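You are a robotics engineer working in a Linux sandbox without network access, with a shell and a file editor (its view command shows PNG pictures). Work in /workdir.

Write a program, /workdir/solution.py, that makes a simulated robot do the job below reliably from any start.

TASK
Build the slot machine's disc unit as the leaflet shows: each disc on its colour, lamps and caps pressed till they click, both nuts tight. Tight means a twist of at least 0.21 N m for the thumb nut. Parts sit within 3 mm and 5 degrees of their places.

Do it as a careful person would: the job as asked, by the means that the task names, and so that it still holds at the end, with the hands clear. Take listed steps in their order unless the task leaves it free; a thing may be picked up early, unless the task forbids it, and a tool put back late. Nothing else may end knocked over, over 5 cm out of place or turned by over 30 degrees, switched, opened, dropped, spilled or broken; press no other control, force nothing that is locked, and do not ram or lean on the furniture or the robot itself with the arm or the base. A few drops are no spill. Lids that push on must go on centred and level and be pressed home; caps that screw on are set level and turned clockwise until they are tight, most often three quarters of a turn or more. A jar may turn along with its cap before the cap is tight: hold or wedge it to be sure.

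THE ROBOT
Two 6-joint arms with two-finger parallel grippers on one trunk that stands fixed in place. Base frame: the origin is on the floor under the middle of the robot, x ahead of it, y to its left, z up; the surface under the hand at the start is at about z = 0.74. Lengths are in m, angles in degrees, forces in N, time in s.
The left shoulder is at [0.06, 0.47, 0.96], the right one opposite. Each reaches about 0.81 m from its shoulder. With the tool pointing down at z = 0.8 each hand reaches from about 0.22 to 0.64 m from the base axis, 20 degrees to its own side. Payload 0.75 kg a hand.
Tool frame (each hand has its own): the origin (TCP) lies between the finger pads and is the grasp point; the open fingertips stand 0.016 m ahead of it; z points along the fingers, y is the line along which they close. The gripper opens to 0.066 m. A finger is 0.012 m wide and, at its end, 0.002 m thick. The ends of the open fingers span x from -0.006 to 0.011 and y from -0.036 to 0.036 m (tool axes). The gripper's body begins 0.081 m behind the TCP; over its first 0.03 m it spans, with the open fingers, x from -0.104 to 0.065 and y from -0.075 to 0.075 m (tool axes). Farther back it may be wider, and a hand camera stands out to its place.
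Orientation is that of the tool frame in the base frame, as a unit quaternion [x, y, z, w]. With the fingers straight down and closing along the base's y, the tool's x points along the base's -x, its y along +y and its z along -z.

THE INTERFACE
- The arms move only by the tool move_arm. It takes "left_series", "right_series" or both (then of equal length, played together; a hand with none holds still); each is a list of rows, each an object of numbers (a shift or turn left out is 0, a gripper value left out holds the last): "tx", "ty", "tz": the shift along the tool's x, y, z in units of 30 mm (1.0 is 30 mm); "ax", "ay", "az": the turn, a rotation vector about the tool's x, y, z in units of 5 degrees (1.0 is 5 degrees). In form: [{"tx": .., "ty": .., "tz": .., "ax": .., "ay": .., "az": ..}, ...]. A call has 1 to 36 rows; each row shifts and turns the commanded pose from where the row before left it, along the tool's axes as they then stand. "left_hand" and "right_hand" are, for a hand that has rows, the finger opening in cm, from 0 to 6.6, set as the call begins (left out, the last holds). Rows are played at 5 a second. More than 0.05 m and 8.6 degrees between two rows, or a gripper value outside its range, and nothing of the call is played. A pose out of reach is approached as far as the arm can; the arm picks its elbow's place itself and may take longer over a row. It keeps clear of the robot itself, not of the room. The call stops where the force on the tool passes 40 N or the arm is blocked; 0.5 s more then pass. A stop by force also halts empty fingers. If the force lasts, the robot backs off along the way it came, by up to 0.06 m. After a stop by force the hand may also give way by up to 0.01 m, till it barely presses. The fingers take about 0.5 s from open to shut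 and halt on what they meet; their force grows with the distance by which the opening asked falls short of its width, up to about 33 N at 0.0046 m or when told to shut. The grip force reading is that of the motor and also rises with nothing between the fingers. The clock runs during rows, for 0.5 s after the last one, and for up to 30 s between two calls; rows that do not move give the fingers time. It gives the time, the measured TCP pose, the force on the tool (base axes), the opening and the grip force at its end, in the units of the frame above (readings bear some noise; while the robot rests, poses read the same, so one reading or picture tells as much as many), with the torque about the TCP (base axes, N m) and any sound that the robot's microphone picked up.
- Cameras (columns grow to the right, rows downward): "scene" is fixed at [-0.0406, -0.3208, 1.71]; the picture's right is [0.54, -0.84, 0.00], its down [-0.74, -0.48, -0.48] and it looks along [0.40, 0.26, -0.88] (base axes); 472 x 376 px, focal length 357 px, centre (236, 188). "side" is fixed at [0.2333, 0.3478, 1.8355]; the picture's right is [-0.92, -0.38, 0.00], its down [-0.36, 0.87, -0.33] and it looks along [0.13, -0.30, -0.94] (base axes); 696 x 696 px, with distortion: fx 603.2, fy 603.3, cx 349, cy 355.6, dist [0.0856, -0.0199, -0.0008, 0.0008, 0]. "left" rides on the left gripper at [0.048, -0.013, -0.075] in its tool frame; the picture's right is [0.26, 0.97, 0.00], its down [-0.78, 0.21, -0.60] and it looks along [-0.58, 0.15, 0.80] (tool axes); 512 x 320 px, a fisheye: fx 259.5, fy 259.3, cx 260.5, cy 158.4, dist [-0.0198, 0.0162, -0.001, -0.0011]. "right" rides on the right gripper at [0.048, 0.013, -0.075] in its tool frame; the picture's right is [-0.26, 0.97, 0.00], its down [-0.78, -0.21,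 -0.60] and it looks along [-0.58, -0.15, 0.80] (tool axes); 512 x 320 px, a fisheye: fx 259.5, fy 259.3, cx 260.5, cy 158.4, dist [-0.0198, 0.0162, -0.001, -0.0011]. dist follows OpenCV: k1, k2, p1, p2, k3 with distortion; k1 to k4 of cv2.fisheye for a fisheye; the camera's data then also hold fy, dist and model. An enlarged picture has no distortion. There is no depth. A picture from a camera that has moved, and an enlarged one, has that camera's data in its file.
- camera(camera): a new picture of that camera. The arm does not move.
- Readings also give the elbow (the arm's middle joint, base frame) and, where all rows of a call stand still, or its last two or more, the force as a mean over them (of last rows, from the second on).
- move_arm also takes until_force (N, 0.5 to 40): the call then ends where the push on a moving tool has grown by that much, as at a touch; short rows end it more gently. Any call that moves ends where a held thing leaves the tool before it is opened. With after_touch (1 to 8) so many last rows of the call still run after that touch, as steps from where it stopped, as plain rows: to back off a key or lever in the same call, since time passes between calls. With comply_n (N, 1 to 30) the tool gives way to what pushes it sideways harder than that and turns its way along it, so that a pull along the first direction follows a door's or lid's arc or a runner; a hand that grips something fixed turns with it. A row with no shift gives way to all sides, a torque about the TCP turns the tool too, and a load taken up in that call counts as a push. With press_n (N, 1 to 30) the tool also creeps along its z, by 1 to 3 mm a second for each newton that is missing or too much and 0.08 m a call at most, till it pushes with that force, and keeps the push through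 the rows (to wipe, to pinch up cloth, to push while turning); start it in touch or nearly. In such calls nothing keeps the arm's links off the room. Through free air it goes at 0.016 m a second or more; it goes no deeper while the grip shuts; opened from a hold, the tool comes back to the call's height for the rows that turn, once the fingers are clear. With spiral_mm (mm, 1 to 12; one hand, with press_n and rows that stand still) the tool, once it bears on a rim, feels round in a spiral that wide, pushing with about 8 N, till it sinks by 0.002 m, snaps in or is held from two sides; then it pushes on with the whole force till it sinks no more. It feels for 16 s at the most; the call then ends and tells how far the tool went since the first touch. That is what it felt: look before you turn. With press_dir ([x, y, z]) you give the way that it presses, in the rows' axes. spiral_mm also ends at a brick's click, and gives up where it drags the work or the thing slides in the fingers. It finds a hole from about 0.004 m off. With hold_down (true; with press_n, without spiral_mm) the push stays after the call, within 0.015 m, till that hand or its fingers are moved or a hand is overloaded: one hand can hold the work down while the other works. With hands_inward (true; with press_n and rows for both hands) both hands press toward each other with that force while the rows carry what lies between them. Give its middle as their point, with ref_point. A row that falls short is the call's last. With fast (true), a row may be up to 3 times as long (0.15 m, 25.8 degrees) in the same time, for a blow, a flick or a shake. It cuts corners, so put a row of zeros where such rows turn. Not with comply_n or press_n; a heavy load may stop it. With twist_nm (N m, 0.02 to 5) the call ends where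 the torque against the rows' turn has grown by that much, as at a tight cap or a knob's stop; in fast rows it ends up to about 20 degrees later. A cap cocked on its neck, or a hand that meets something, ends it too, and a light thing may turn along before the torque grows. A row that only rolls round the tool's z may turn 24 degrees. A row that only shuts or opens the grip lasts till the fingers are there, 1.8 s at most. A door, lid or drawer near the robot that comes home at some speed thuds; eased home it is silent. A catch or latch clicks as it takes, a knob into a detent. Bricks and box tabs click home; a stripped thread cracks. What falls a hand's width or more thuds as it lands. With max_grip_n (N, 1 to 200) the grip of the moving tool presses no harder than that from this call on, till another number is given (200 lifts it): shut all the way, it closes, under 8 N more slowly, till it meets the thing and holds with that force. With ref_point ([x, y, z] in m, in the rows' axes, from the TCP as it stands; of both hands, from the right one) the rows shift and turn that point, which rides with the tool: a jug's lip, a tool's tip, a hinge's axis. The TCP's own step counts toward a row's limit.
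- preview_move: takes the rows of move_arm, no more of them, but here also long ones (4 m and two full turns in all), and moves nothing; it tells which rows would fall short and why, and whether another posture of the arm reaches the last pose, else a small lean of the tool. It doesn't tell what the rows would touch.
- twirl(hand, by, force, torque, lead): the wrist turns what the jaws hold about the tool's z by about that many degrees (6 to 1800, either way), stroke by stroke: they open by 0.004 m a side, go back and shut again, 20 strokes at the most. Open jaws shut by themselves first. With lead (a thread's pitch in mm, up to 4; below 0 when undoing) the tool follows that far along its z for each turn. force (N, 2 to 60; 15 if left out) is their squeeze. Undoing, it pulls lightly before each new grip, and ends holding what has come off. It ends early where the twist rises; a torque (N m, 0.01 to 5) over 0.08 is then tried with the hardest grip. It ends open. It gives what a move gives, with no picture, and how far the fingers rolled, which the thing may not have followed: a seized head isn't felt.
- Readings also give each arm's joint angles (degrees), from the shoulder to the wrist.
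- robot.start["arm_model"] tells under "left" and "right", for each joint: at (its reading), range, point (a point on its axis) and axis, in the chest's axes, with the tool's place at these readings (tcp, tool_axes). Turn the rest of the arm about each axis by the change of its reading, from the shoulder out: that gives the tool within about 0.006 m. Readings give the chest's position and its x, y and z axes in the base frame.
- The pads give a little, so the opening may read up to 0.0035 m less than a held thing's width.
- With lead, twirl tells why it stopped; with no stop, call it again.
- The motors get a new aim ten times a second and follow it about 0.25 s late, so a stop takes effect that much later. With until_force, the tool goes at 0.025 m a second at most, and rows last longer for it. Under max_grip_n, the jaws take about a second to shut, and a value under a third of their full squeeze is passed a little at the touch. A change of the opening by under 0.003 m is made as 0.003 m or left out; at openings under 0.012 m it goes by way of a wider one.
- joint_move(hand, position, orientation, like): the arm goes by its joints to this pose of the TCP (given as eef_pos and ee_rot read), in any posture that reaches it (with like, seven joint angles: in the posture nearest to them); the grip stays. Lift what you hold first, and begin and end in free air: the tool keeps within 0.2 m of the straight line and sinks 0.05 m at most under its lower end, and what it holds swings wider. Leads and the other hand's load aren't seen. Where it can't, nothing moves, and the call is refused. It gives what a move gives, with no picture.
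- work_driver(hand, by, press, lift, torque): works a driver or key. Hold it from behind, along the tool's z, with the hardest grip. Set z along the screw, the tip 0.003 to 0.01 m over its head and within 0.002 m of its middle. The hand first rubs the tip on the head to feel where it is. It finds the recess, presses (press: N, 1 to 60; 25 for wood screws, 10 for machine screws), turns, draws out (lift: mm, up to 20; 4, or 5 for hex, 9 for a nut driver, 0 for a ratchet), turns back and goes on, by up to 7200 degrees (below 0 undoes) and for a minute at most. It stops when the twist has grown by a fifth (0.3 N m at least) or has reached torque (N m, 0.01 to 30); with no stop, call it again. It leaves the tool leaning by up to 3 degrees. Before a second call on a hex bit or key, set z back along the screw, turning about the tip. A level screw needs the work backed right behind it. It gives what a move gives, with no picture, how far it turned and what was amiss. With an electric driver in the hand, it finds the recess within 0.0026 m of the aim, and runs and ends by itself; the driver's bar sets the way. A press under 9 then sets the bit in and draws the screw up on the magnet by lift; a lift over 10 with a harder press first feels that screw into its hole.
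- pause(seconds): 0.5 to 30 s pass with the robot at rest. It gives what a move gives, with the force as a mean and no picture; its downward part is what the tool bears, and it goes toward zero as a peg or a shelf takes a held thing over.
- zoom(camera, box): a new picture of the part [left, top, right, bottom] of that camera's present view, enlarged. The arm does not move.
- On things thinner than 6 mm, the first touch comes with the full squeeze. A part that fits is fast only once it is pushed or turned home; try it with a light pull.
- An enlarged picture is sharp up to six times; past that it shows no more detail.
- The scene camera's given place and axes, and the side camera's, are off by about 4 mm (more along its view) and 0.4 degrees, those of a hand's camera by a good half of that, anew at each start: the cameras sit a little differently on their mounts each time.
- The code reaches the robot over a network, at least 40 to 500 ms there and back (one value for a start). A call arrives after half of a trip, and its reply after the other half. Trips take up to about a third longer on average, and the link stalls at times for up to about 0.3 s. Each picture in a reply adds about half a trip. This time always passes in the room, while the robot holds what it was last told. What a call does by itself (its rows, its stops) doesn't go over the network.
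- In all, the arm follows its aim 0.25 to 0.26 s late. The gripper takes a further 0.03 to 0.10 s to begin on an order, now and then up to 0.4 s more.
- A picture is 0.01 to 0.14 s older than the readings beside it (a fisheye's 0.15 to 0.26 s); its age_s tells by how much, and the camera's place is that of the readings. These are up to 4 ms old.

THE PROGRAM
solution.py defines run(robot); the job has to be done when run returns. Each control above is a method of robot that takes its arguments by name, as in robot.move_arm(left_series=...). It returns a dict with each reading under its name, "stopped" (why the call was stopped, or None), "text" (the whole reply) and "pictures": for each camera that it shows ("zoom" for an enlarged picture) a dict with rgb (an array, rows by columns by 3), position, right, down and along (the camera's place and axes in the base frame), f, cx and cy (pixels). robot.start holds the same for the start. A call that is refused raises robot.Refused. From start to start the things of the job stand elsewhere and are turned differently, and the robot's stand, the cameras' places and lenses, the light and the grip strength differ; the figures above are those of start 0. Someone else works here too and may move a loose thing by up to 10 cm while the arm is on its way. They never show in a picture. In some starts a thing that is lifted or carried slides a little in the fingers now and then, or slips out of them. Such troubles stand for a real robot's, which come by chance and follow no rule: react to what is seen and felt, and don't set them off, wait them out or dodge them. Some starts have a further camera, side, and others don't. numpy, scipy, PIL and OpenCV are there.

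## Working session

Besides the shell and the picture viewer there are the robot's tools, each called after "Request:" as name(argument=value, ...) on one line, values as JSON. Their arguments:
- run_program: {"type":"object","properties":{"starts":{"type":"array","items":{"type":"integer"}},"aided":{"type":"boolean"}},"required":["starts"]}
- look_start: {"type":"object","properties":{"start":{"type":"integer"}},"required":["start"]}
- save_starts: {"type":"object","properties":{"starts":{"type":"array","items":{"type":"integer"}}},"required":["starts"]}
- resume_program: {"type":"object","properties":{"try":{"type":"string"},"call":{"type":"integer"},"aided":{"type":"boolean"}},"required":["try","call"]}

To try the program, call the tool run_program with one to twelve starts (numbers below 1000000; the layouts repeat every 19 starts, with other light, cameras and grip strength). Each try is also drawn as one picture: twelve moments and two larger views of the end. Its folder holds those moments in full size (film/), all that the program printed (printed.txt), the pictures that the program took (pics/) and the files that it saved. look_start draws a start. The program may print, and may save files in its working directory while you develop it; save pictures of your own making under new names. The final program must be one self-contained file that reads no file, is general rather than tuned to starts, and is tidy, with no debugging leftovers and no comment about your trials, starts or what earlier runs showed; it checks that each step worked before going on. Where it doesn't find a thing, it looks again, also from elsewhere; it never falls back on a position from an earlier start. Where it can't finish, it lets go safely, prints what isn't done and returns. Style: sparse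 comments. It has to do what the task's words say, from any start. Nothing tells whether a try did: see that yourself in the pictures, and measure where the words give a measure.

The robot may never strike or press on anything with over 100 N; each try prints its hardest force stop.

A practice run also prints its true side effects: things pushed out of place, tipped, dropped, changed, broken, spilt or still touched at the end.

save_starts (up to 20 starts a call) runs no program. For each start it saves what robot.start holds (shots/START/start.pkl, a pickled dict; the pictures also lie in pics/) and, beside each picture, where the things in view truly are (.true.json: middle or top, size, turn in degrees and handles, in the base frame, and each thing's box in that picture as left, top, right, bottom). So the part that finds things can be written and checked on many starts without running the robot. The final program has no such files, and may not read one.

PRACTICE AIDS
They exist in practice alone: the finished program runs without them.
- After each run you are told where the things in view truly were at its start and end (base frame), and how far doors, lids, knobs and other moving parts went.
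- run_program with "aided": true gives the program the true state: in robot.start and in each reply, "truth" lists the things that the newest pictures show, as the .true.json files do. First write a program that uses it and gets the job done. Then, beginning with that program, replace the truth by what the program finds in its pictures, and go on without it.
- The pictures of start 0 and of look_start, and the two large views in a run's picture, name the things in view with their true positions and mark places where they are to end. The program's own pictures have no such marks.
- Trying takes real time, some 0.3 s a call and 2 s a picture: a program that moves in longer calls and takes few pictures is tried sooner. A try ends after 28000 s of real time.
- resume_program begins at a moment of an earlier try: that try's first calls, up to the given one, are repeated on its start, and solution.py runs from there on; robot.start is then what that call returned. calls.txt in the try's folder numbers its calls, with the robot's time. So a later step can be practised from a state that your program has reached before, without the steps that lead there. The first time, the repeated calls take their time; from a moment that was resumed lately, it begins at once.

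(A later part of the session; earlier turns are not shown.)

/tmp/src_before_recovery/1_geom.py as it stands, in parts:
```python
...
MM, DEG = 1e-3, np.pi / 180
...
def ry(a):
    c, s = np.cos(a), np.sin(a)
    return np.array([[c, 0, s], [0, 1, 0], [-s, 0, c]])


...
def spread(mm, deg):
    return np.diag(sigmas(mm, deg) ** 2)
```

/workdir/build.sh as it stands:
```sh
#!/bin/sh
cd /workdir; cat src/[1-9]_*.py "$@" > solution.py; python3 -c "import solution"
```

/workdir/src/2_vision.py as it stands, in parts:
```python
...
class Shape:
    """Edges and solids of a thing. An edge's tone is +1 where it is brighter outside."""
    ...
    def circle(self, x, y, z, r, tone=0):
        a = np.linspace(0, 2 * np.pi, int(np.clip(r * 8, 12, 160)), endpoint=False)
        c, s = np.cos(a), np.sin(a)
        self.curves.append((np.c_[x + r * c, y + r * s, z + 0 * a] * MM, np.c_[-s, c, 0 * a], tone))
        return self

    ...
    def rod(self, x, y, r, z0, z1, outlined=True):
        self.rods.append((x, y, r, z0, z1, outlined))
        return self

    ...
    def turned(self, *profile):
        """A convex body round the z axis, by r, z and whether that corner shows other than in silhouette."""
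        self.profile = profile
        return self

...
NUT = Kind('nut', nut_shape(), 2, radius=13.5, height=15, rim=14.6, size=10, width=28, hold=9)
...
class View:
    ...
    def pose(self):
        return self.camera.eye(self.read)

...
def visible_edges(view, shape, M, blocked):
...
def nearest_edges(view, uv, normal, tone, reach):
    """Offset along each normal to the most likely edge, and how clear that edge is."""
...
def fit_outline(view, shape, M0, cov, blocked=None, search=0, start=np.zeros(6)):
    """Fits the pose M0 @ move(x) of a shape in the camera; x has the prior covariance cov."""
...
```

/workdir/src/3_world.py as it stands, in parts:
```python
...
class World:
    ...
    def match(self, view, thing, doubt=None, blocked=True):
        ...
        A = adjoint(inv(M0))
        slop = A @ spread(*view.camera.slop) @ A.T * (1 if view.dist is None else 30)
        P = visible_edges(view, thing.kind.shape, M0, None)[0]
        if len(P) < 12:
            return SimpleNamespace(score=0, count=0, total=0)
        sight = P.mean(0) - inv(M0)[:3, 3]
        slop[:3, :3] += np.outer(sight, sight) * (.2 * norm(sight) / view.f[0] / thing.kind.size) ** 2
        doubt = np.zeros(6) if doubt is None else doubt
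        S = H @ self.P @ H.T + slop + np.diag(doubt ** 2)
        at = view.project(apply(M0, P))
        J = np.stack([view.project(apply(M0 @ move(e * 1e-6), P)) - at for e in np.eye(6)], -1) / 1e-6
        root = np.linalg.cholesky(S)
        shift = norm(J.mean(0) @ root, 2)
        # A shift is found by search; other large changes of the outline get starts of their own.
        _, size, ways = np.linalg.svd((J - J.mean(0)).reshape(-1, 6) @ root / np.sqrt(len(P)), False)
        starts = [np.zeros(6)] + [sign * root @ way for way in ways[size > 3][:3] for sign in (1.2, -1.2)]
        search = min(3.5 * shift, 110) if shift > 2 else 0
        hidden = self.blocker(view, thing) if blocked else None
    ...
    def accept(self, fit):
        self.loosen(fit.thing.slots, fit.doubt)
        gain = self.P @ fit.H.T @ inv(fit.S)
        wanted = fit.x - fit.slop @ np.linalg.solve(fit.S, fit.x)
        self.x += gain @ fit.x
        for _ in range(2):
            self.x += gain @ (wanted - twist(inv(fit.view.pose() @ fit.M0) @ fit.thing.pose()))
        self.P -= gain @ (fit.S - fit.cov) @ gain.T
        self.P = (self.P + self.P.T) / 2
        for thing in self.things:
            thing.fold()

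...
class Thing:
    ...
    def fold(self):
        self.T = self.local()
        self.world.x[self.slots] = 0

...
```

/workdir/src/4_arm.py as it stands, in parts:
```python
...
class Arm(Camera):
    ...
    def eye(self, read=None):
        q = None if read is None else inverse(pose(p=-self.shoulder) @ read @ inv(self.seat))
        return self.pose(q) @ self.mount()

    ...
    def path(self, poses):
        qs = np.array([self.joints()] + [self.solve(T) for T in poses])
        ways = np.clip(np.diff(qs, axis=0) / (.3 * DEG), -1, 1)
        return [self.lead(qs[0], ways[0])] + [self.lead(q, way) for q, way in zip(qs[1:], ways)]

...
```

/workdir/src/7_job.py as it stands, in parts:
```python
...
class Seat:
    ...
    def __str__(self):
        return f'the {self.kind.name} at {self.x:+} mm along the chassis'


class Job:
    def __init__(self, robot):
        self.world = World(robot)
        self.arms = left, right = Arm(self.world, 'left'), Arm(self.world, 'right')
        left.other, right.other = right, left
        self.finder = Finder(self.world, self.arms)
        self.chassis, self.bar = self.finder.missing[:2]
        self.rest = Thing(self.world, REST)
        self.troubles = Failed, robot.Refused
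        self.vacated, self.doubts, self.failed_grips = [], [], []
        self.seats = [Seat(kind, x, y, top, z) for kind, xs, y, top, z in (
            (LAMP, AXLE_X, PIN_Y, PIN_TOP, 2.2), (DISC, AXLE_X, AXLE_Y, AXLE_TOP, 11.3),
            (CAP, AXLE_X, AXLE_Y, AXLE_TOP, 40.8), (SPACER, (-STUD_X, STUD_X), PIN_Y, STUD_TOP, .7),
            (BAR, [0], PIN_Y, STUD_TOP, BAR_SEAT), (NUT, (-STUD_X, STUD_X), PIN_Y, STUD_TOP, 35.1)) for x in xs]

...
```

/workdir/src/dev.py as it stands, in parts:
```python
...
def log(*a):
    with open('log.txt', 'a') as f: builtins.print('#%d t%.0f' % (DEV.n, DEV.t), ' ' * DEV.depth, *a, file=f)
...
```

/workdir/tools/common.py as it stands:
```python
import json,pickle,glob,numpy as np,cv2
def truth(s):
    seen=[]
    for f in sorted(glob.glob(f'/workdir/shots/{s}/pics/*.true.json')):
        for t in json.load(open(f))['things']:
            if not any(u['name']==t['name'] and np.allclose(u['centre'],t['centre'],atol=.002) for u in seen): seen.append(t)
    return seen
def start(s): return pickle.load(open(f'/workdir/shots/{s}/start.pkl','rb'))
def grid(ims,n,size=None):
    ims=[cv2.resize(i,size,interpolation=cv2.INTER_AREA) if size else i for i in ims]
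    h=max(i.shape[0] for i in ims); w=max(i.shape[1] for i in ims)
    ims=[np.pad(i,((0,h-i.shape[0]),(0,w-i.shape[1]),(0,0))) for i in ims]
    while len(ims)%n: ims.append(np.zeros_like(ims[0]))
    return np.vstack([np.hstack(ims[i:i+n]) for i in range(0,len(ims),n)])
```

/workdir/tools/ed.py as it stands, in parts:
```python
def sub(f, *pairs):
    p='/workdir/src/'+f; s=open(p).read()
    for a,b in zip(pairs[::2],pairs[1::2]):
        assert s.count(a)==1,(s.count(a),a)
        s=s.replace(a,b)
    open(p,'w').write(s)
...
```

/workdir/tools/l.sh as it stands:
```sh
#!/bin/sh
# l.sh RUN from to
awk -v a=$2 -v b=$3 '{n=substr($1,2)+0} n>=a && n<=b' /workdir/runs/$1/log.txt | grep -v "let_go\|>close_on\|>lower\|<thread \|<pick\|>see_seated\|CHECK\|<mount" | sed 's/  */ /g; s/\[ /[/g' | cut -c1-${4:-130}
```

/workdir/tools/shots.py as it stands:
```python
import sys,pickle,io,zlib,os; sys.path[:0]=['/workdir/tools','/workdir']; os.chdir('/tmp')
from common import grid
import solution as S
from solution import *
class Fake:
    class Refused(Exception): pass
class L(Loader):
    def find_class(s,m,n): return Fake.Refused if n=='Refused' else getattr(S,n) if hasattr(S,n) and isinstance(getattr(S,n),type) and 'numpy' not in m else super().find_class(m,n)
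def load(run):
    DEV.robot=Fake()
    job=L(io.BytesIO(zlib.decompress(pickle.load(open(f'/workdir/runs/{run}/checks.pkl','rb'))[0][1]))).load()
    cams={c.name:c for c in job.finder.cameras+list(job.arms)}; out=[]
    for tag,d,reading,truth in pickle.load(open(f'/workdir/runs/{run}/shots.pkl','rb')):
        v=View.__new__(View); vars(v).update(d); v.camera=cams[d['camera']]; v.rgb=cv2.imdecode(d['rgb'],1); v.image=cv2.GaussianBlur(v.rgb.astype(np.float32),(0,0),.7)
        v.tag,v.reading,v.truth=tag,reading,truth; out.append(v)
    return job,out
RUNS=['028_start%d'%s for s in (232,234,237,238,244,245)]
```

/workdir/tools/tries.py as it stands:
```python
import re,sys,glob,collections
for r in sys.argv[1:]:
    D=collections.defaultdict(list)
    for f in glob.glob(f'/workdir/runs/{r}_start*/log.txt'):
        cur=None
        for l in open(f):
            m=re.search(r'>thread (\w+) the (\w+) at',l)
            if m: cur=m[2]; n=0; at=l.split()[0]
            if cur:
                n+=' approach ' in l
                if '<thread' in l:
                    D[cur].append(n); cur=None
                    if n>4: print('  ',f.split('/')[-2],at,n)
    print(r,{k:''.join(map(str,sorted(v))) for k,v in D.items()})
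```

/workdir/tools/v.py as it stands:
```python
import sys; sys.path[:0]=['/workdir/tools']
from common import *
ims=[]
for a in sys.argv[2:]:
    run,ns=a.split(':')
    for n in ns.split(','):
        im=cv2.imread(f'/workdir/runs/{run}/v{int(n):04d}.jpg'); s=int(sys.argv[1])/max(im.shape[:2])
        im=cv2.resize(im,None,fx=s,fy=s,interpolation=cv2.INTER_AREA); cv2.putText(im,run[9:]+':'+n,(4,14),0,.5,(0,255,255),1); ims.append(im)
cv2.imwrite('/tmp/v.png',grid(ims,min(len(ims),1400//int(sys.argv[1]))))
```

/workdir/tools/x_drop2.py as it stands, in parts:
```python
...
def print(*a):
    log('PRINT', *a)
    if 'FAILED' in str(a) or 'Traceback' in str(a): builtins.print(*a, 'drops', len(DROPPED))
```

Request:
run_program(starts=[262,263,264,265,266,267,268,259], aided=true)

```text
start 262: the program ran to its end; ended at 1904 s after 1036 calls; force stops 0; side effects: none; picture: runs/031_start262/film.png
truly, at the start (base frame, m): disc chassis middle [0.402, -0.066, 0.781], turned -98.0 degrees; fruit disc middle [0.587, 0.323, 0.755], turned 78.0 degrees; fruit disc middle [0.401, 0.237, 0.755], turned -71.0 degrees; fruit disc middle [0.612, 0.183, 0.755], turned 88.0 degrees; window bar middle [0.251, -0.039, 0.757], turned -102.0 degrees; spacer middle [0.249, -0.323, 0.758], turned -92.0 degrees; spacer middle [0.246, -0.427, 0.758], turned -92.0 degrees; lamp middle [0.349, -0.326, 0.753], turned -92.0 degrees; hub cap middle [0.299, -0.324, 0.752], turned -92.0 degrees; lamp middle [0.347, -0.378, 0.753], turned -92.0 degrees; hub cap middle [0.297, -0.376, 0.752], turned -92.0 degrees; lamp middle [0.346, -0.429, 0.753], turned -92.0 degrees; hub cap middle [0.296, -0.428, 0.752], turned -92.0 degrees; thumb nut middle [0.199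, -0.321, 0.751], turned -92.0 degrees; thumb nut middle [0.196, -0.425, 0.751], turned -92.0 degrees; wooden rest middle [0.251, -0.039, 0.747], turned -102.0 degrees
truly, at the end (base frame, m): disc chassis middle [0.399, -0.068, 0.781], turned -98.0 degrees; fruit disc middle [0.418, 0.04, 0.798], turned 43.0 degrees; fruit disc middle [0.402, -0.068, 0.798], turned 114.0 degrees; fruit disc middle [0.387, -0.177, 0.798], turned -9.0 degrees; window bar middle [0.368, -0.063, 0.804], turned -98.0 degrees; spacer middle [0.395, 0.119, 0.787], turned 113.0 degrees; spacer middle [0.342, -0.247, 0.787], turned -69.0 degrees; lamp middle [0.384, 0.045, 0.783], turned 14.0 degrees; hub cap middle [0.417, 0.04, 0.822], turned 58.0 degrees; lamp middle [0.368, -0.064, 0.783], turned -89.0 degrees; hub cap middle [0.402, -0.068, 0.822], turned -64.0 degrees; hub cap middle [0.386, -0.177, 0.822], turned -60.0 degrees; thumb nut middle [0.394, 0.119, 0.814], turned 75.0 degrees; thumb nut middle [0.342, -0.247, 0.814], turned 105.0 degrees; parts tray middle [0.272, -0.376, 0.746], turned -92.0 degrees; leaflet middle [0.682, -0.21, 0.873], turned -102.0 degrees
FAILED SEATS [] drops 5

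start 263: the program ran to its end; ended at 1852 s after 1313 calls; force stops 0; side effects: none; picture: runs/031_start263/film.png
truly, at the start (base frame, m): disc chassis middle [0.465, 0.082, 0.781], turned -90.0 degrees; fruit disc middle [0.346, 0.513, 0.755], turned -114.0 degrees; fruit disc middle [0.383, 0.371, 0.755], turned -37.0 degrees; fruit disc middle [0.602, 0.443, 0.755], turned 76.0 degrees; window bar middle [0.315, 0.078, 0.757], turned -92.0 degrees; spacer middle [0.41, -0.214, 0.758], turned -109.0 degrees; spacer middle [0.377, -0.313, 0.758], turned -109.0 degrees; lamp middle [0.505, -0.246, 0.753], turned -109.0 degrees; hub cap middle [0.457, -0.23, 0.752], turned -109.0 degrees; lamp middle [0.488, -0.295, 0.753], turned -109.0 degrees; hub cap middle [0.441, -0.28, 0.752], turned -109.0 degrees; lamp middle [0.472, -0.345, 0.753], turned -109.0 degrees; hub cap middle [0.424, -0.329, 0.752], turned -109.0 degrees; thumb nut middle [0.363, -0.198, 0.751], turned -109.0 degrees; thumb nut middle [0.33, -0.297, 0.751], turned -109.0 degrees; wooden rest middle [0.315, 0.078, 0.747], turned -92.0 degrees
truly, at the end (base frame, m): disc chassis middle [0.465, 0.082, 0.781], turned -90.0 degrees; fruit disc middle [0.467, 0.193, 0.798], turned -157.0 degrees; fruit disc middle [0.468, 0.083, 0.798], turned -64.0 degrees; fruit disc middle [0.469, -0.028, 0.798], turned 72.0 degrees; window bar middle [0.316, 0.078, 0.757], turned -92.0 degrees; spacer middle [0.432, 0.267, 0.787], turned -51.0 degrees; spacer middle [0.398, -0.194, 0.752], turned -34.0 degrees; lamp middle [0.414, 0.036, 0.747], turned -72.0 degrees; hub cap middle [0.469, -0.028, 0.822], turned 85.0 degrees; lamp middle [0.433, 0.192, 0.783], turned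 -31.0 degrees; hub cap middle [0.467, 0.192, 0.822], turned -46.0 degrees; lamp middle [0.434, 0.082, 0.783], turned -114.0 degrees; hub cap middle [0.468, 0.082, 0.822], turned -49.0 degrees; thumb nut middle [0.364, -0.198, 0.751], turned -108.0 degrees; thumb nut middle [0.331, -0.296, 0.751], turned -108.0 degrees; parts tray middle [0.419, -0.27, 0.746], turned -108.0 degrees
FAILED SEATS [2, 10] drops 4

start 264: the program ran to its end; ended at 2062 s after 1372 calls; force stops 0; side effects: none; picture: runs/031_start264/film.png
truly, at the start (base frame, m): disc chassis middle [0.424, 0.022, 0.781], turned -100.0 degrees; fruit disc middle [0.37, 0.465, 0.755], turned 151.0 degrees; fruit disc middle [0.34, 0.318, 0.755], turned 108.0 degrees; fruit disc middle [0.529, 0.387, 0.755], turned 113.0 degrees; window bar middle [0.243, 0.04, 0.757], turned -90.0 degrees; spacer middle [0.349, -0.272, 0.758], turned -102.0 degrees; spacer middle [0.327, -0.374, 0.758], turned -102.0 degrees; lamp middle [0.447, -0.293, 0.753], turned -102.0 degrees; hub cap middle [0.398, -0.282, 0.752], turned -102.0 degrees; lamp middle [0.436, -0.344, 0.753], turned -102.0 degrees; hub cap middle [0.387, -0.333, 0.752], turned -102.0 degrees; lamp middle [0.425, -0.395, 0.753], turned -102.0 degrees; hub cap middle [0.376, -0.384, 0.752], turned -102.0 degrees; thumb nut middle [0.3, -0.262, 0.751], turned -102.0 degrees; thumb nut middle [0.278, -0.363, 0.751], turned -102.0 degrees; parts tray middle [0.363, -0.328, 0.746], turned -102.0 degrees
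truly, at the end (base frame, m): disc chassis middle [0.423, 0.022, 0.781], turned -100.0 degrees; fruit disc middle [0.444, 0.13, 0.798], turned 110.0 degrees; fruit disc middle [0.426, 0.021, 0.798], turned 145.0 degrees; fruit disc middle [0.408, -0.087, 0.798], turned 109.0 degrees; window bar middle [0.392, 0.027, 0.804], turned -100.0 degrees; spacer middle [0.424, 0.209, 0.787], turned -35.0 degrees; spacer middle [0.361, -0.155, 0.787], turned -157.0 degrees; lamp middle [0.392, 0.027, 0.783], turned -131.0 degrees; hub cap middle [0.426, 0.021, 0.822], turned -138.0 degrees; lamp middle [0.374, -0.081, 0.783], turned -39.0 degrees; hub cap middle [0.444, 0.13, 0.822], turned -99.0 degrees; lamp middle [0.411, 0.136, 0.783], turned -97.0 degrees; hub cap middle [0.407, -0.087, 0.822], turned -70.0 degrees; thumb nut middle [0.424, 0.209, 0.814], turned 58.0 degrees; thumb nut middle [0.361, -0.155, 0.814], turned 25.0 degrees; parts tray middle [0.364, -0.326, 0.746], turned -102.0 degrees
FAILED SEATS [] drops 5

start 265: the program crashed; ended at 1835 s after 1278 calls; force stops 0; side effects: none; picture: runs/031_start265/film.png
truly, at the start (base frame, m): disc chassis middle [0.522, 0.049, 0.781], turned -108.0 degrees; fruit disc middle [0.494, 0.525, 0.755], turned -17.0 degrees; fruit disc middle [0.411, 0.373, 0.755], turned -71.0 degrees; fruit disc middle [0.578, 0.372, 0.755], turned -79.0 degrees; window bar middle [0.352, 0.076, 0.757], turned -100.0 degrees; spacer middle [0.344, -0.223, 0.758], turned -96.0 degrees; spacer middle [0.332, -0.327, 0.758], turned -96.0 degrees; lamp middle [0.443, -0.234, 0.753], turned -96.0 degrees; hub cap middle [0.393, -0.229, 0.752], turned -96.0 degrees; lamp middle [0.437, -0.286, 0.753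], turned -96.0 degrees; hub cap middle [0.388, -0.281, 0.752], turned -96.0 degrees; lamp middle [0.432, -0.338, 0.753], turned -96.0 degrees; hub cap middle [0.382, -0.332, 0.752], turned -96.0 degrees; thumb nut middle [0.294, -0.218, 0.751], turned -96.0 degrees; thumb nut middle [0.283, -0.321, 0.751], turned -96.0 degrees; parts tray middle [0.363, -0.278, 0.746], turned -96.0 degrees
truly, at the end (base frame, m): disc chassis middle [0.527, 0.048, 0.781], turned -110.0 degrees; fruit disc middle [0.566, 0.151, 0.798], turned -115.0 degrees; fruit disc middle [0.53, 0.047, 0.798], turned 157.0 degrees; fruit disc middle [0.493, -0.056, 0.798], turned -30.0 degrees; window bar middle [0.498, 0.06, 0.804], turned -110.0 degrees; spacer middle [0.56, 0.234, 0.787], turned -20.0 degrees; spacer middle [0.436, -0.115, 0.787], turned -163.0 degrees; lamp middle [0.498, 0.059, 0.783], turned -123.0 degrees; hub cap middle [0.566, 0.151, 0.822], turned -47.0 degrees; lamp middle [0.534, 0.162, 0.783], turned -39.0 degrees; hub cap middle [0.493, -0.056, 0.822], turned -144.0 degrees; lamp middle [0.461, -0.045, 0.783], turned -39.0 degrees; hub cap middle [0.53, 0.047, 0.822], turned -117.0 degrees; thumb nut middle [0.56, 0.233, 0.814], turned 12.0 degrees; thumb nut middle [0.441, -0.284, 0.758], turned 177.0 degrees; parts tray middle [0.364, -0.277, 0.746], turned -96.0 degrees
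_run_module_as_main
  File "<frozen runpy>", line 88, in _run_code
  File "solution.py", line 1958, in run
    else: _run(DEV.robot)
          ~~~~^^^^^^^^^^^
  File "solution.py", line 1999, in _run
    if seat.kind not in [job.seats[j].kind for j in bad] and not job.attempt(job.mount, seat): bad.append(i)
                                                                 ~~~~~~~~~~~^^^^^^^^^^^^^^^^^
  File "solution.py", line 1991, in attempt
    try: return _att(self, step, *a)
                ~~~~^^^^^^^^^^^^^^^^
  File "solution.py", line 1944, in attempt
    return _attempt(self, step, *a)
  File "solution.py", line 1259, in attempt
    step(*arguments)
    ~~~~^^^^^^^^^^^^
  File "solution.py", line 1919, in g
    try: r = f(self, *a, **k)
             ~^^^^^^^^^^^^^^^
  File "solution.py", line 1598, in mount
    return self.mount_nut(seat)
           ~~~~~~~~~~~~~~^^^^^^
  File "solution.py", line 1778, in mount_nut
    arm = self.fetch(seat)
  File "solution.py", line 1416, in fetch
    self.stand_up(part)
    ~~~~~~~~~~~~~^^^^^^
  File "solution.py", line 1435, in stand_up
    self.grasp(plan.arm, part, plan.take, TIP_PAD, plan.hold, .011)
    ~~~~~~~~~~^^^^^^^^^^^^^^^^^^^^^^^^^^^^^^^^^^^^^^^^^^^^^^^^^^^^^
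  File "solution.py", line 1919, in g
    try: r = f(self, *a, **k)
             ~^^^^^^^^^^^^^^^
  File "solution.py", line 1457, in grasp
    self.see_loose(arm.look_at(apply(grip(), pad), kind.radius + .02), part)
    ~~~~~~~~~~~~~~^^^^^^^^^^^^^^^^^^^^^^^^^^^^^^^^^^^^^^^^^^^^^^^^^^^^^^^^^^
  File "solution.py", line 1348, in see_loose
    found = self.world.see(view, part, doubt, PUSHED if part.upright() else SLID)
  File "solution.py", line 540, in see
    fit = self.match(view, thing, doubt, blocked)
  File "solution.py", line 1888, in match
    f = _match(self, view, thing, doubt, blocked)
  File "solution.py", line 508, in match
    root = np.linalg.cholesky(S)
    r = gufunc(a, signature=signature)
    raise LinAlgError("Matrix is not positive definite")
numpy.linalg.LinAlgError: Matrix is not positive definite

start 266: the program ran to its end; ended at 2054 s after 1396 calls; force stops 0; side effects: none; picture: runs/031_start266/film.png
truly, at the start (base frame, m): disc chassis middle [0.503, -0.001, 0.781], turned 83.0 degrees; fruit disc middle [0.73, 0.376, 0.755], turned 157.0 degrees; fruit disc middle [0.429, 0.376, 0.755], turned 133.0 degrees; fruit disc middle [0.568, 0.274, 0.755], turned 166.0 degrees; window bar middle [0.34, 0.092, 0.757], turned -107.0 degrees; spacer middle [0.324, -0.281, 0.758], turned -114.0 degrees; spacer middle [0.282, -0.376, 0.758], turned -114.0 degrees; lamp middle [0.416, -0.322, 0.753], turned -114.0 degrees; hub cap middle [0.37, -0.301, 0.752], turned -114.0 degrees; lamp middle [0.395, -0.369, 0.753], turned -114.0 degrees; hub cap middle [0.349, -0.349, 0.752], turned -114.0 degrees; lamp middle [0.374, -0.417, 0.753], turned -114.0 degrees; hub cap middle [0.328, -0.396, 0.752], turned -114.0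 degrees; thumb nut middle [0.279, -0.261, 0.751], turned -114.0 degrees; thumb nut middle [0.237, -0.356, 0.751], turned -114.0 degrees; parts tray middle [0.326, -0.339, 0.746], turned -114.0 degrees
truly, at the end (base frame, m): disc chassis middle [0.502, -0.001, 0.781], turned 83.0 degrees; fruit disc middle [0.486, -0.11, 0.798], turned -177.0 degrees; fruit disc middle [0.499, -0.001, 0.798], turned -51.0 degrees; fruit disc middle [0.512, 0.108, 0.798], turned 176.0 degrees; window bar middle [0.533, -0.004, 0.804], turned -97.0 degrees; spacer middle [0.554, 0.179, 0.787], turned -44.0 degrees; spacer middle [0.512, -0.188, 0.787], turned -106.0 degrees; lamp middle [0.52, -0.114, 0.783], turned -97.0 degrees; hub cap middle [0.486, -0.11, 0.822], turned -103.0 degrees; lamp middle [0.545, 0.105, 0.783], turned -10.0 degrees; hub cap middle [0.499, 0.0, 0.822], turned -29.0 degrees; lamp middle [0.533, -0.004, 0.783], turned -3.0 degrees; hub cap middle [0.512, 0.109, 0.822], turned -41.0 degrees; thumb nut middle [0.511, -0.188, 0.814], turned -170.0 degrees; thumb nut middle [0.554, 0.18, 0.814], turned -139.0 degrees; parts tray middle [0.326, -0.339, 0.746], turned -114.0 degrees
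FAILED SEATS [] drops 8

start 267: the program ran to its end; ended at 1633 s after 1305 calls; force stops 0; side effects: none; picture: runs/031_start267/film.png
truly, at the start (base frame, m): disc chassis middle [0.459, 0.101, 0.781], turned -85.0 degrees; fruit disc middle [0.387, 0.534, 0.755], turned -45.0 degrees; fruit disc middle [0.452, 0.385, 0.755], turned -171.0 degrees; fruit disc middle [0.669, 0.403, 0.755], turned 39.0 degrees; window bar middle [0.295, 0.173, 0.757], turned -77.0 degrees; spacer middle [0.515, -0.178, 0.758], turned -95.0 degrees; spacer middle [0.506, -0.281, 0.758], turned -95.0 degrees; lamp middle [0.614, -0.186, 0.753], turned -95.0 degrees; hub cap middle [0.564, -0.182, 0.752], turned -95.0 degrees; lamp middle [0.61, -0.237, 0.753], turned -95.0 degrees; hub cap middle [0.56, -0.234, 0.752], turned -95.0 degrees; lamp middle [0.606, -0.289, 0.753], turned -95.0 degrees; hub cap middle [0.556, -0.285, 0.752], turned -95.0 degrees; thumb nut middle [0.465, -0.174, 0.751], turned -95.0 degrees; thumb nut middle [0.456, -0.278, 0.751], turned -95.0 degrees; wooden rest middle [0.295, 0.173, 0.747], turned -77.0 degrees
truly, at the end (base frame, m): disc chassis middle [0.459, 0.101, 0.781], turned -85.0 degrees; fruit disc middle [0.452, 0.211, 0.798], turned -90.0 degrees; fruit disc middle [0.462, 0.101, 0.798], turned 160.0 degrees; fruit disc middle [0.472, -0.008, 0.798], turned 27.0 degrees; window bar middle [0.296, 0.173, 0.757], turned -77.0 degrees; spacer middle [0.412, 0.283, 0.787], turned -34.0 degrees; spacer middle [0.407, 0.183, 0.781], turned -158.0 degrees; lamp middle [0.633, -0.059, 0.747], turned -81.0 degrees; hub cap middle [0.462, 0.101, 0.822], turned -22.0 degrees; lamp middle [0.61, -0.237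, 0.753], turned -94.0 degrees; hub cap middle [0.471, -0.008, 0.822], turned -121.0 degrees; lamp middle [0.419, 0.208, 0.783], turned -110.0 degrees; hub cap middle [0.452, 0.211, 0.822], turned -28.0 degrees; thumb nut middle [0.465, -0.174, 0.751], turned -94.0 degrees; thumb nut middle [0.457, -0.278, 0.751], turned -94.0 degrees; parts tray middle [0.535, -0.232, 0.746], turned -94.0 degrees
FAILED SEATS [1, 10] drops 5

start 268: the program ran to its end; ended at 2409 s after 1222 calls; force stops 0; side effects: none; picture: runs/031_start268/film.png
truly, at the start (base frame, m): disc chassis middle [0.461, 0.061, 0.781], turned -97.0 degrees; fruit disc middle [0.323, 0.527, 0.755], turned 84.0 degrees; fruit disc middle [0.286, 0.358, 0.755], turned -8.0 degrees; fruit disc middle [0.533, 0.414, 0.755], turned 68.0 degrees; window bar middle [0.257, 0.019, 0.757], turned -75.0 degrees; spacer middle [0.476, -0.301, 0.758], turned -53.0 degrees; spacer middle [0.538, -0.384, 0.758], turned -53.0 degrees; lamp middle [0.556, -0.241, 0.753], turned -53.0 degrees; hub cap middle [0.516, -0.271, 0.752], turned -53.0 degrees; lamp middle [0.587, -0.283, 0.753], turned -53.0 degrees; hub cap middle [0.547, -0.313, 0.752], turned -53.0 degrees; lamp middle [0.618, -0.324, 0.753], turned -53.0 degrees; hub cap middle [0.578, -0.354, 0.752], turned -53.0 degrees; thumb nut middle [0.436, -0.331, 0.751], turned -53.0 degrees; thumb nut middle [0.498, -0.414, 0.751], turned -53.0 degrees; wooden rest middle [0.257, 0.019, 0.747], turned -75.0 degrees
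truly, at the end (base frame, m): disc chassis middle [0.459, 0.061, 0.781], turned -97.0 degrees; fruit disc middle [0.475, 0.171, 0.798], turned 35.0 degrees; fruit disc middle [0.462, 0.061, 0.798], turned -102.0 degrees; fruit disc middle [0.449, -0.048, 0.798], turned -24.0 degrees; window bar middle [0.428, 0.066, 0.804], turned -97.0 degrees; spacer middle [0.451, 0.248, 0.787], turned 31.0 degrees; spacer middle [0.405, -0.119, 0.787], turned -35.0 degrees; lamp middle [0.442, 0.174, 0.783], turned 21.0 degrees; hub cap middle [0.449, -0.048, 0.822], turned -28.0 degrees; lamp middle [0.428, 0.065, 0.783], turned 29.0 degrees; hub cap middle [0.462, 0.061, 0.822], turned 27.0 degrees; lamp middle [0.415, -0.044, 0.783], turned -31.0 degrees; hub cap middle [0.475, 0.17, 0.822], turned 34.0 degrees; thumb nut middle [0.406, -0.118, 0.814], turned 148.0 degrees; thumb nut middle [0.451, 0.249, 0.814], turned 41.0 degrees; parts tray middle [0.53, -0.331, 0.746], turned -53.0 degrees
FAILED SEATS [] drops 4

start 259: the program ran to its end; ended at 1693 s after 1139 calls; force stops 0; side effects: none; picture: runs/031_start259/film.png
truly, at the start (base frame, m): disc chassis middle [0.418, -0.034, 0.781], turned -94.0 degrees; fruit disc middle [0.524, 0.477, 0.755], turned 134.0 degrees; fruit disc middle [0.456, 0.339, 0.755], turned -5.0 degrees; fruit disc middle [0.679, 0.269, 0.755], turned -81.0 degrees; window bar middle [0.261, 0.011, 0.757], turned -106.0 degrees; spacer middle [0.275, -0.321, 0.758], turned -103.0 degrees; spacer middle [0.252, -0.422, 0.758], turned -103.0 degrees; lamp middle [0.373, -0.343, 0.753], turned -103.0 degrees; hub cap middle [0.324, -0.332, 0.752], turned -103.0 degrees; lamp middle [0.361, -0.394, 0.753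], turned -103.0 degrees; hub cap middle [0.312, -0.383, 0.752], turned -103.0 degrees; lamp middle [0.349, -0.444, 0.753], turned -103.0 degrees; hub cap middle [0.301, -0.433, 0.752], turned -103.0 degrees; thumb nut middle [0.227, -0.309, 0.751], turned -103.0 degrees; thumb nut middle [0.203, -0.411, 0.751], turned -103.0 degrees; wooden rest middle [0.261, 0.011, 0.747], turned -106.0 degrees
truly, at the end (base frame, m): disc chassis middle [0.417, -0.034, 0.781], turned -95.0 degrees; fruit disc middle [0.429, 0.075, 0.798], turned 86.0 degrees; fruit disc middle [0.42, -0.035, 0.798], turned 18.0 degrees; fruit disc middle [0.411, -0.144, 0.798], turned -45.0 degrees; window bar middle [0.386, -0.031, 0.804], turned -95.0 degrees; spacer middle [0.401, 0.153, 0.787], turned -88.0 degrees; spacer middle [0.371, -0.217, 0.787], turned -77.0 degrees; lamp middle [0.395, 0.078, 0.783], turned -128.0 degrees; hub cap middle [0.429, 0.075, 0.822], turned -135.0 degrees; lamp middle [0.386, -0.032, 0.783], turned -92.0 degrees; hub cap middle [0.411, -0.144, 0.822], turned 175.0 degrees; lamp middle [0.377, -0.142, 0.783], turned -94.0 degrees; hub cap middle [0.42, -0.035, 0.822], turned -152.0 degrees; thumb nut middle [0.401, 0.152, 0.814], turned 52.0 degrees; thumb nut middle [0.371, -0.216, 0.814], turned 167.0 degrees; parts tray middle [0.289, -0.376, 0.746], turned -103.0 degrees
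FAILED SEATS [] drops 6
```

```bash
cd /workdir
f(){ sh tools/l.sh 031_start$1 $2 $3 200 | grep "$4" | sed 's/ t[0-9]* / /; s/\([0-9]\)\.[0-9]\b/\1/g; s/\. / /g; s/RIGHT//; s/ cpu.*//; s/PRINT Trouble://; s/ err \[[^]]*\]//' | tail -${5:-6}; echo; }
f 265 1000 1300 "RIGHT\|PRINT Tro" 8; sh tools/l.sh 031_start265 1262 1278 130 | grep fit | tail -4; f 263 900 1313 "RIGHT\|PRINT Tro" 6; f 267 0 600 "RIGHT\|PRINT Tro" 5; f 267 800 1305 "RIGHT\|PRINT Tro" 3
```

```text
#1203  test drop
#1211  nut [407 -212 758] cost 112 right tilts -35 45 y0 -> 100 [438 -285 744] z 0.751 tilt 179/180
#1271  nut [441 -275 760] cost 9 right tilts -40 45 y0 -> 6 [445 -232 744] z 0.758 tilt 91/90

#1269 t1816 fit nut 0.71 n125 s0.0 [0. -0. -0. -0. 0. -0.] err [1. 0.7 2.2] z 0.758 tilt 90.1/90
#1271 t1820 fit nut 0.76 n108 s0.5 [-0.1 -0.1 -0.4 -1. 2.3 -0. ] err [0.7 1.2 2.6] z 0.758 tilt 91.3/90
#1273 t1832 fit nut 0.46 n89 s1.9 [1. 0.2 0.3 0.3 -0.2 0. ] err [0.8 1. 1.5] z 0.758 tilt 91.1/90
#1273 t1832 fit nut 0.72 n141 s0.5 [1.4 0.3 0.1 1. -2.3 0. ] err [0.8 1.1 1.5] z 0.758 tilt 89.0/90
#1025  cap [438 -290 750] cost 9 right tilts -35 45 y0 -> 8 [504 -246 743] z 0.752 tilt 88/88
#1120  test drop
#1130  cap [475 -143 756] cost 113 right tilts -35 45 y0 -> 100 [440 -279 743] z 0.748 tilt 179/180
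#1159  cap [439 -290 751 ] cost 9 right tilts -35 45 y0 -> 6 [504 -246 743] z 0.752 tilt 86/87
#1298  test drop
#1313  there is no grip on the fallen spacer

#336  test drop
#442  the cap is not where it was
#477  test drop
#488  cap [629 -164 752] cost 105 right tilts -30 0 y1 -> 90 [562 -283 743] z 0.752 tilt 90/90
#517  cap [564 -276 750] cost 10 right tilts 45 -40 y0 -> 6 [309 134 759] z 0.752 tilt 90/90

#1024  no spacer is to be seen
#1209  no spacer is to be seen
```

```bash
cd /workdir && python3 - <<'E'
import sys; sys.path.insert(0,'tools')
from ed import *
sub('3_world.py',"        S = H @ self.P @ H.T + slop + np.diag(doubt ** 2)\n","        unseen = H[:, thing.slots] * doubt\n        S = H @ self.P @ H.T + slop + unseen @ unseen.T\n",
"        for thing in self.things:\n            thing.fold()","        for thing in self.things + [fit.thing]:\n            thing.fold()")
sub('7_job.py',"self.troubles = Failed, robot.Refused","self.troubles = Failed, robot.Refused, np.linalg.LinAlgError")
E
grep -h "Trouble" runs/031*/log.txt | sed 's/.*Trouble: //; s/ mm along the chassis//' | sort | uniq -c; python3 tools/tries.py 031; sh tools/l.sh 031_start267 0 260 160 | grep "RIGHT\|Trouble" | sed 's/\([0-9]\)\.[0-9]\b/\1/g' | tail -8 | head -4; python3 tools/nuts.py 031_start262 031_start266 | cut -c1-170 | head -16
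```

```text
      1 no bar is to be seen
      2 no lamp is to be seen
      2 no spacer is to be seen
      1 something is in the way of the left hand
     44 test drop
      1 the blue disc is not where it was
      1 the cap is not where it was
      1 the lamp is not where it was
      2 the nut has slipped
      2 the nut is not where it was
      1 the spacer is not where it was
      6 there is no grip on the fallen lamp
      6 there is no grip on the fallen spacer
   031_start264 #445 5
031 {'lamp': '111111111111111122222', 'disc': '111111111111111111112222', 'cap': '111111111111111111122235', 'spacer': '11111111111111', 'nut': '11111111122'}
#165 t220 RIGHT lamp [316 94 768] cost 10 left tilts 45 -40 y0 -> 6 [284 241 760. ] err [6. 1 1] z 0.767 tilt 90/90 cpu2
#247 t320 PRINT Trouble: test drop
#258 t339 PRINT Trouble: there is no grip on the fallen lamp
#259 t347 PRINT Trouble: there is no grip on the fallen lamp
031_start262
 idle [9, 6, 13, 6, 9, 10, 11, 6, 15, 10, 11, 10, 9, 10] 
 #817 t1468   >tighten left the nut at -185  0 1.05
  g32 Fz+0 turn 76: -1 6 10 6 13 10 14 11 17 7 9 15 14 10 8 10 11 12 21 19 14 17 30 31 39 41 52
 idle [12, 15, 7, 12, 8, 2, 6, 11, 11, 10, 9, 13, 14, -5, 3, -14, 6] 
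 #1020 t1876   >tighten right the nut at +185  0 1.05
  g31 Fz-0 turn 11: -1 25 32 39 49
031_start266
 idle [13, 5, 9, 11, 9, 12, 10, 16, 12, 8, 9, 13, 14, 11, -24, -5] 
 #1108 t1614   >tighten right the nut at -185  0 1.05
  g32 Fz+0 turn 11: -1 31 39 45 51
 idle [7, 12, 12, 11, 11, 7, 10, 9, 10, 14, 15, 10, 10, 10, 9, 14] 
 #1327 t1976   >tighten left the nut at +185  0 1.05
  g32 Fz+2 turn 20: -1 20 22 29 33 32 26 21
  g32 Fz+1 turn 18: -1 38 39 32 27 21 6
  g32 Fz+0 turn 17: -5 30 27 18 12 30 39
```

```bash
cd /workdir && for d in runs/031*; do grep -B3 "Trouble: \(no bar\|the nut\|something\|the spacer is\|the cap is\|the blue\|the lamp is\)" $d/log.txt | grep -v "^--\|let_go" | sed "s/^/${d#*start} /; s/ t[0-9]* / /; s/  */ /g; s/\[ /[/g; s/ s[0-9.]* \[[^]]*\]//; s/\([0-9]\)\.[0-9]\b/\1/g; s/\. / /g; s/PRINT Trouble: //" | cut -c1-110; done | head -36
```

```text
259 #688 >close_on left nut
259 #690 <close_on l w27 g32 F[-1 3 -0] Mz-0.04 h-31
259 #691 ODD move_arm {'stopped': 'stopped in row 4 (left hand): the held thing left the tool; the commanded p
259 #692 the nut has slipped
262 #109 >grasp right lamp T [3 0 11] 0.011 0.018
262 #111 fit lamp nothing 184
262 #111 fit lamp nothing 184
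262 #111 the lamp is not where it was
265 #142 fit bar 0.49 n155 err [-210 -2 -9] z 0.757 tilt 0/0
265 #143 fit bar 0.50 n113 err [-207 45 0] z 0.757 tilt 0/0
265 #144 fit bar 0.37 n143 err [-169 111 13] z 0.757 tilt 0/0
265 #153 no bar is to be seen
265 #742 >grasp right spacer T [3 0 11] 0.019 0.018
265 #745 fit spacer nothing 178
265 #745 fit spacer nothing 178
265 #745 the spacer is not where it was
265 #902 approach 2 True [0 0 0]
265 #904 fit nut 0.59 n107 err [1 0 1] z 0.751 tilt 0/0
265 #904 fit nut 0.59 n108 err [1 0 1] z 0.751 tilt 0/0
265 #904 the nut is not where it was
266 #419 >grasp left blue disc T [3 0 11] 0.0235 0.018
266 #421 fit blue disc 0.04 n19 err [16 -79 -0] z 0.755 tilt 0/0
266 #421 fit blue disc 0.06 n28 err [11 -77 0 ] z 0.755 tilt 0/0
266 #421 the blue disc is not where it was
266 #888 approach 1 True [-0 1 -0]
266 #889 fit nut 0.46 n86 err [3 0 -1] z 0.763 tilt 97/65
266 #889 fit nut 0.43 n80 err [3 -0 -1] z 0.763 tilt 97/65
266 #889 the nut has slipped
267 #128 <grasp l w13 g31 F[4 -2 -5] Mz-0.02 h38
267 #128 >set_down left [325 276 740 ] T
267 #130 fit lamp 0.83 n54 err [4 0 1] z 0.774 tilt 4/5
267 #136 something is in the way of the left hand
267 #439 >grasp right cap T [3 0 11] 0.0095 0.018
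267 #442 fit cap nothing 147
267 #442 fit cap 0.08 n10 err [29 -47 2] z 0.752 tilt 0/0
267 #442 the cap is not where it was
```

```bash
cd /workdir && cat > tools/scores.py <<'E'
import re,sys,glob,collections,numpy as np
for r in sys.argv[2:]:
    D=collections.defaultdict(list)
    for f in glob.glob(f'/workdir/runs/{r}_start*/log.txt'):
        cur=None
        for l in open(f):
            m=re.search(r'>(survey|pick|thread|set_down|see_seated|mount)',l)
            if m: cur=m[1]; k=0
            m=re.search(r'fit %s ([\d.]+) n(\d+).*tilt [\d.]+/[0-3]$'%sys.argv[1],l)
            if m and cur not in('survey','mount'): D[cur+str(min(k,1))*(cur=='pick')].append(float(m[1])); k+=1
    print(r,*[f'{k} {np.rint(np.percentile(v,[0,10,50])*100).astype(int)}' for k,v in sorted(D.items())])
E
for k in nut lamp cap spacer; do echo $k; python3 tools/scores.py $k 027 031; done; sh tools/l.sh 031_start265 0 260 140 | grep "fit bar\|survey" | sed 's/ t[0-9]* / /; s/ s[0-9.]* \[[^]]*\]//; s/ z 0.*//; s/\([0-9]\)\.[0-9]\b/\1/g' | tr '\n' ';'
```

```text
nut
027 pick0 [ 83  88 100] pick1 [27 86 96] see_seated [79 88 95] set_down [86 90 95] thread [81 82 91]
031 pick0 [60 79 95] pick1 [52 60 86] see_seated [24 81 89] set_down [80 84 93] thread [77 82 90]
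lamp
027 pick0 [ 6 89 96] pick1 [28 84 92] see_seated [79 86 96] set_down [84 85 90] thread [63 82 92]
031 pick0 [88 90 95] pick1 [83 89 95] see_seated [77 86 93] set_down [80 84 92] thread [73 82 91]
cap
027 pick0 [74 88 94] pick1 [71 76 88] see_seated [81 89 94] set_down [64 71 80] thread [72 81 89]
031 pick0 [ 8 90 96] pick1 [83 88 94] see_seated [80 89 94] set_down [70 73 83] thread [77 85 91]
spacer
027 pick0 [ 1 97 99] pick1 [96 96 98] see_seated [89 94 96] set_down [93 95 98] thread [90 93 98]
031 pick0 [96 97 98] pick1 [96 97 98] see_seated [90 93 97] set_down [92 95 98] thread [92 96 98]
#0 >survey;#55 fit bar 0.42 n126 err [-124. -225 -3. ];#56 fit bar 0.42 n127 err [-128 -127 9];#57 fit bar 0.35 n110 err [-135 -51 27. ];#60 fit bar 0.40 n123 err [-118 -236 -17];#61 fit bar 0.41 n123 err [-110 -277 -36];#64 fit bar 0.57 n247 err [5 -0 3];#65 fit bar 0.60 n249 err [25 107 3];#68 fit bar 0.56 n244 err [5 -1. 3];#69 fit bar 0.61 n244 err [25 108 2];#72 fit bar 0.50 n163 err [-206 216 15];#73 fit bar 0.39 n142 err [-212 381 -12];#74 fit bar 0.50 n156 err [-209 218 1];#85 fit bar 0.48 n156 err [-210 -6 -10];#86 fit bar 0.49 n119 err [-204 28. 16];#87 fit bar 0.42 n154 err [-209 82 -6];#91 fit bar 0.46 n154 err [-209. -114 -2];#114 fit bar 0.43 n130 err [-123 -226 -4];#115 fit bar 0.35 n111 err [-121 -99 -11];#116 fit bar 0.35 n111 err [-139. -46 33. ];#118 fit bar 0.41 n123 err [-119 -234 -15];#121 fit bar 0.57 n249 err [5 -0 3];#122 fit bar 0.60 n248 err [25 106 4];#125 fit bar 0.57 n247 err [6 0 2];#126 fit bar 0.63 n262 err [25 107 3];#129 fit bar 0.50 n162 err [-209 219 -0];#130 fit bar 0.42 n152 err [-210 375 -3];#131 fit bar 0.52 n163 err [-207 220 8];#142 fit bar 0.49 n155 err [-210 -2 -9];#143 fit bar 0.50 n113 err [-207 45 0];#144 fit bar 0.37 n143 err [-169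 111 13];#154 >survey;#181 fit bar 0.79 n165 err [0 -1 -0];#181 <survey ;#194 fit bar 0.88 n114 err [1 0 0. ];
```

```bash
cd /workdir && python3 tools/v.py 460 031_start265:64,65,904
```

```text
(no output)
```

View /tmp/v.png

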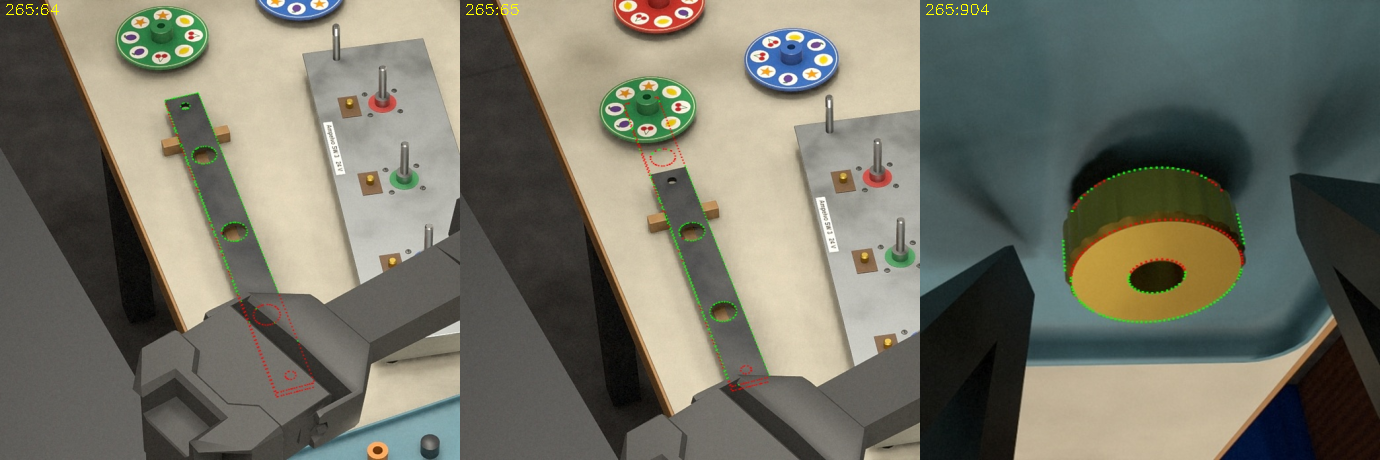

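```bash
cd /workdir && python3 - <<'E'
import re,glob,numpy as np
for kind in ('bar','chassis'):
    good,bad=[],[]
    for f in glob.glob('runs/02[4-9]_*/log.txt')+glob.glob('runs/03*/log.txt'):
        t=open(f).read()
        if '>survey' not in t: continue
        t=t.split('<survey')[0] if kind=='bar' else t.split('>calibrate')[0]
        for m in re.finditer(r'fit %s ([\d.]+) n(\d+).*err \[(.*?)\]'%kind,t):
            if int(m[2])>=150: (good if np.linalg.norm(np.array(m[3].split(),float))<25 else bad).append(round(float(m[1])*100))
    print(kind,'true',sorted(good)[:25],len(good),'false',sorted(bad)[-12:])
E
cat > /tmp/t4.py <<'E'
import sys; sys.path.insert(0,'/workdir/tools')
from shots import *
from builtins import print
from scipy.optimize import minimize
np.set_printoptions(precision=2)
def make(z1,r1,z2,R,z3,z0): 
    return Shape().circle(0,0,z0,7.76).rod(0,0,7.76,z0,5).circle(0,0,z0,4.37).rod(0,0,r1-.1,z1+.1,14.5,False).turned((0,z1,0),(r1,z1,1),(R,z2,0),(R,z3,0),(13.1,14.6,1),(4.37,14.6,1),(0,14.6,0))
k=NUT; data=[]
for r in RUNS:
    if '244' in r: continue
    job,vs=load(r)
    for v in vs:
        if v.tag!='close' or v.truth['name']!='thumb nut' or v.truth['tilt'] not in (0,180): continue
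        c=np.array(v.truth['centre']); R=ry(v.truth['tilt']*DEG)
        f=fit_outline(v,k.shape,inv(v.pose())@pose(R,c-R[:,2]*k.height/2),spread(3,(5,5,.01)),None,60)
        if f.score>.6: data.append((v,f.M))
def cost(sh,show=False):
    tot=[];sc=[]
    for v,M in data:
        f=fit_outline(v,sh,M,spread(3,(3,3,.01)))
        P,uv,n,t,g=visible_edges(v,sh,f.M,None); m,cl=nearest_edges(v,uv,n,t,4)
        tot.append((np.minimum(abs(m),3)*cl).sum()/cl.sum()); sc.append(f.score)
    return (np.mean(tot),np.array(sc)) if show else np.mean(tot)
print(*cost(k.shape,True))
p0=np.array([4.8,13.1,5.6,13.9,13.7,0]); r=minimize(lambda p:cost(make(*p)),p0,method='Nelder-Mead',options=dict(initial_simplex=np.vstack([p0,p0+.3*np.eye(len(p0))]),maxfev=160))
print(r.x,*cost(make(*r.x),True))
E
./build.sh src/dev.py; time python3 /tmp/t4.py
```

```text
bar true [56, 57, 57, 57, 67, 75, 75, 77, 77, 79, 80, 80, 81, 83, 84, 87, 87, 87, 89, 90, 90, 91, 92, 93, 93] 53 false [49, 50, 50, 50, 52, 60, 60, 61, 61, 63, 65, 65]
chassis true [63, 63, 63, 64, 64, 65, 67, 67, 74, 75, 86, 88, 88, 89, 89, 92, 93, 93, 93, 93, 93, 93, 93, 93, 94] 54 false [32, 33, 36, 36, 41, 64, 64, 64, 67]
0.18853912751964835 [1.   0.99 0.89 0.87 1.   1.   0.94 0.94 0.96 0.95 1.   1.   0.99 0.92 1.   0.98 0.89 0.82]
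[ 4.84 13.09  5.81 13.93 13.76  0.01] 0.5032744275268298 [0.86 0.81 0.79 0.73 0.87 0.8  0.73 0.78 0.86 0.84 0.88 0.87 0.89 0.82 0.84 0.8  0.79 0.72]
real	0m37.004s
user	0m36.841s
sys	0m0.227s
```

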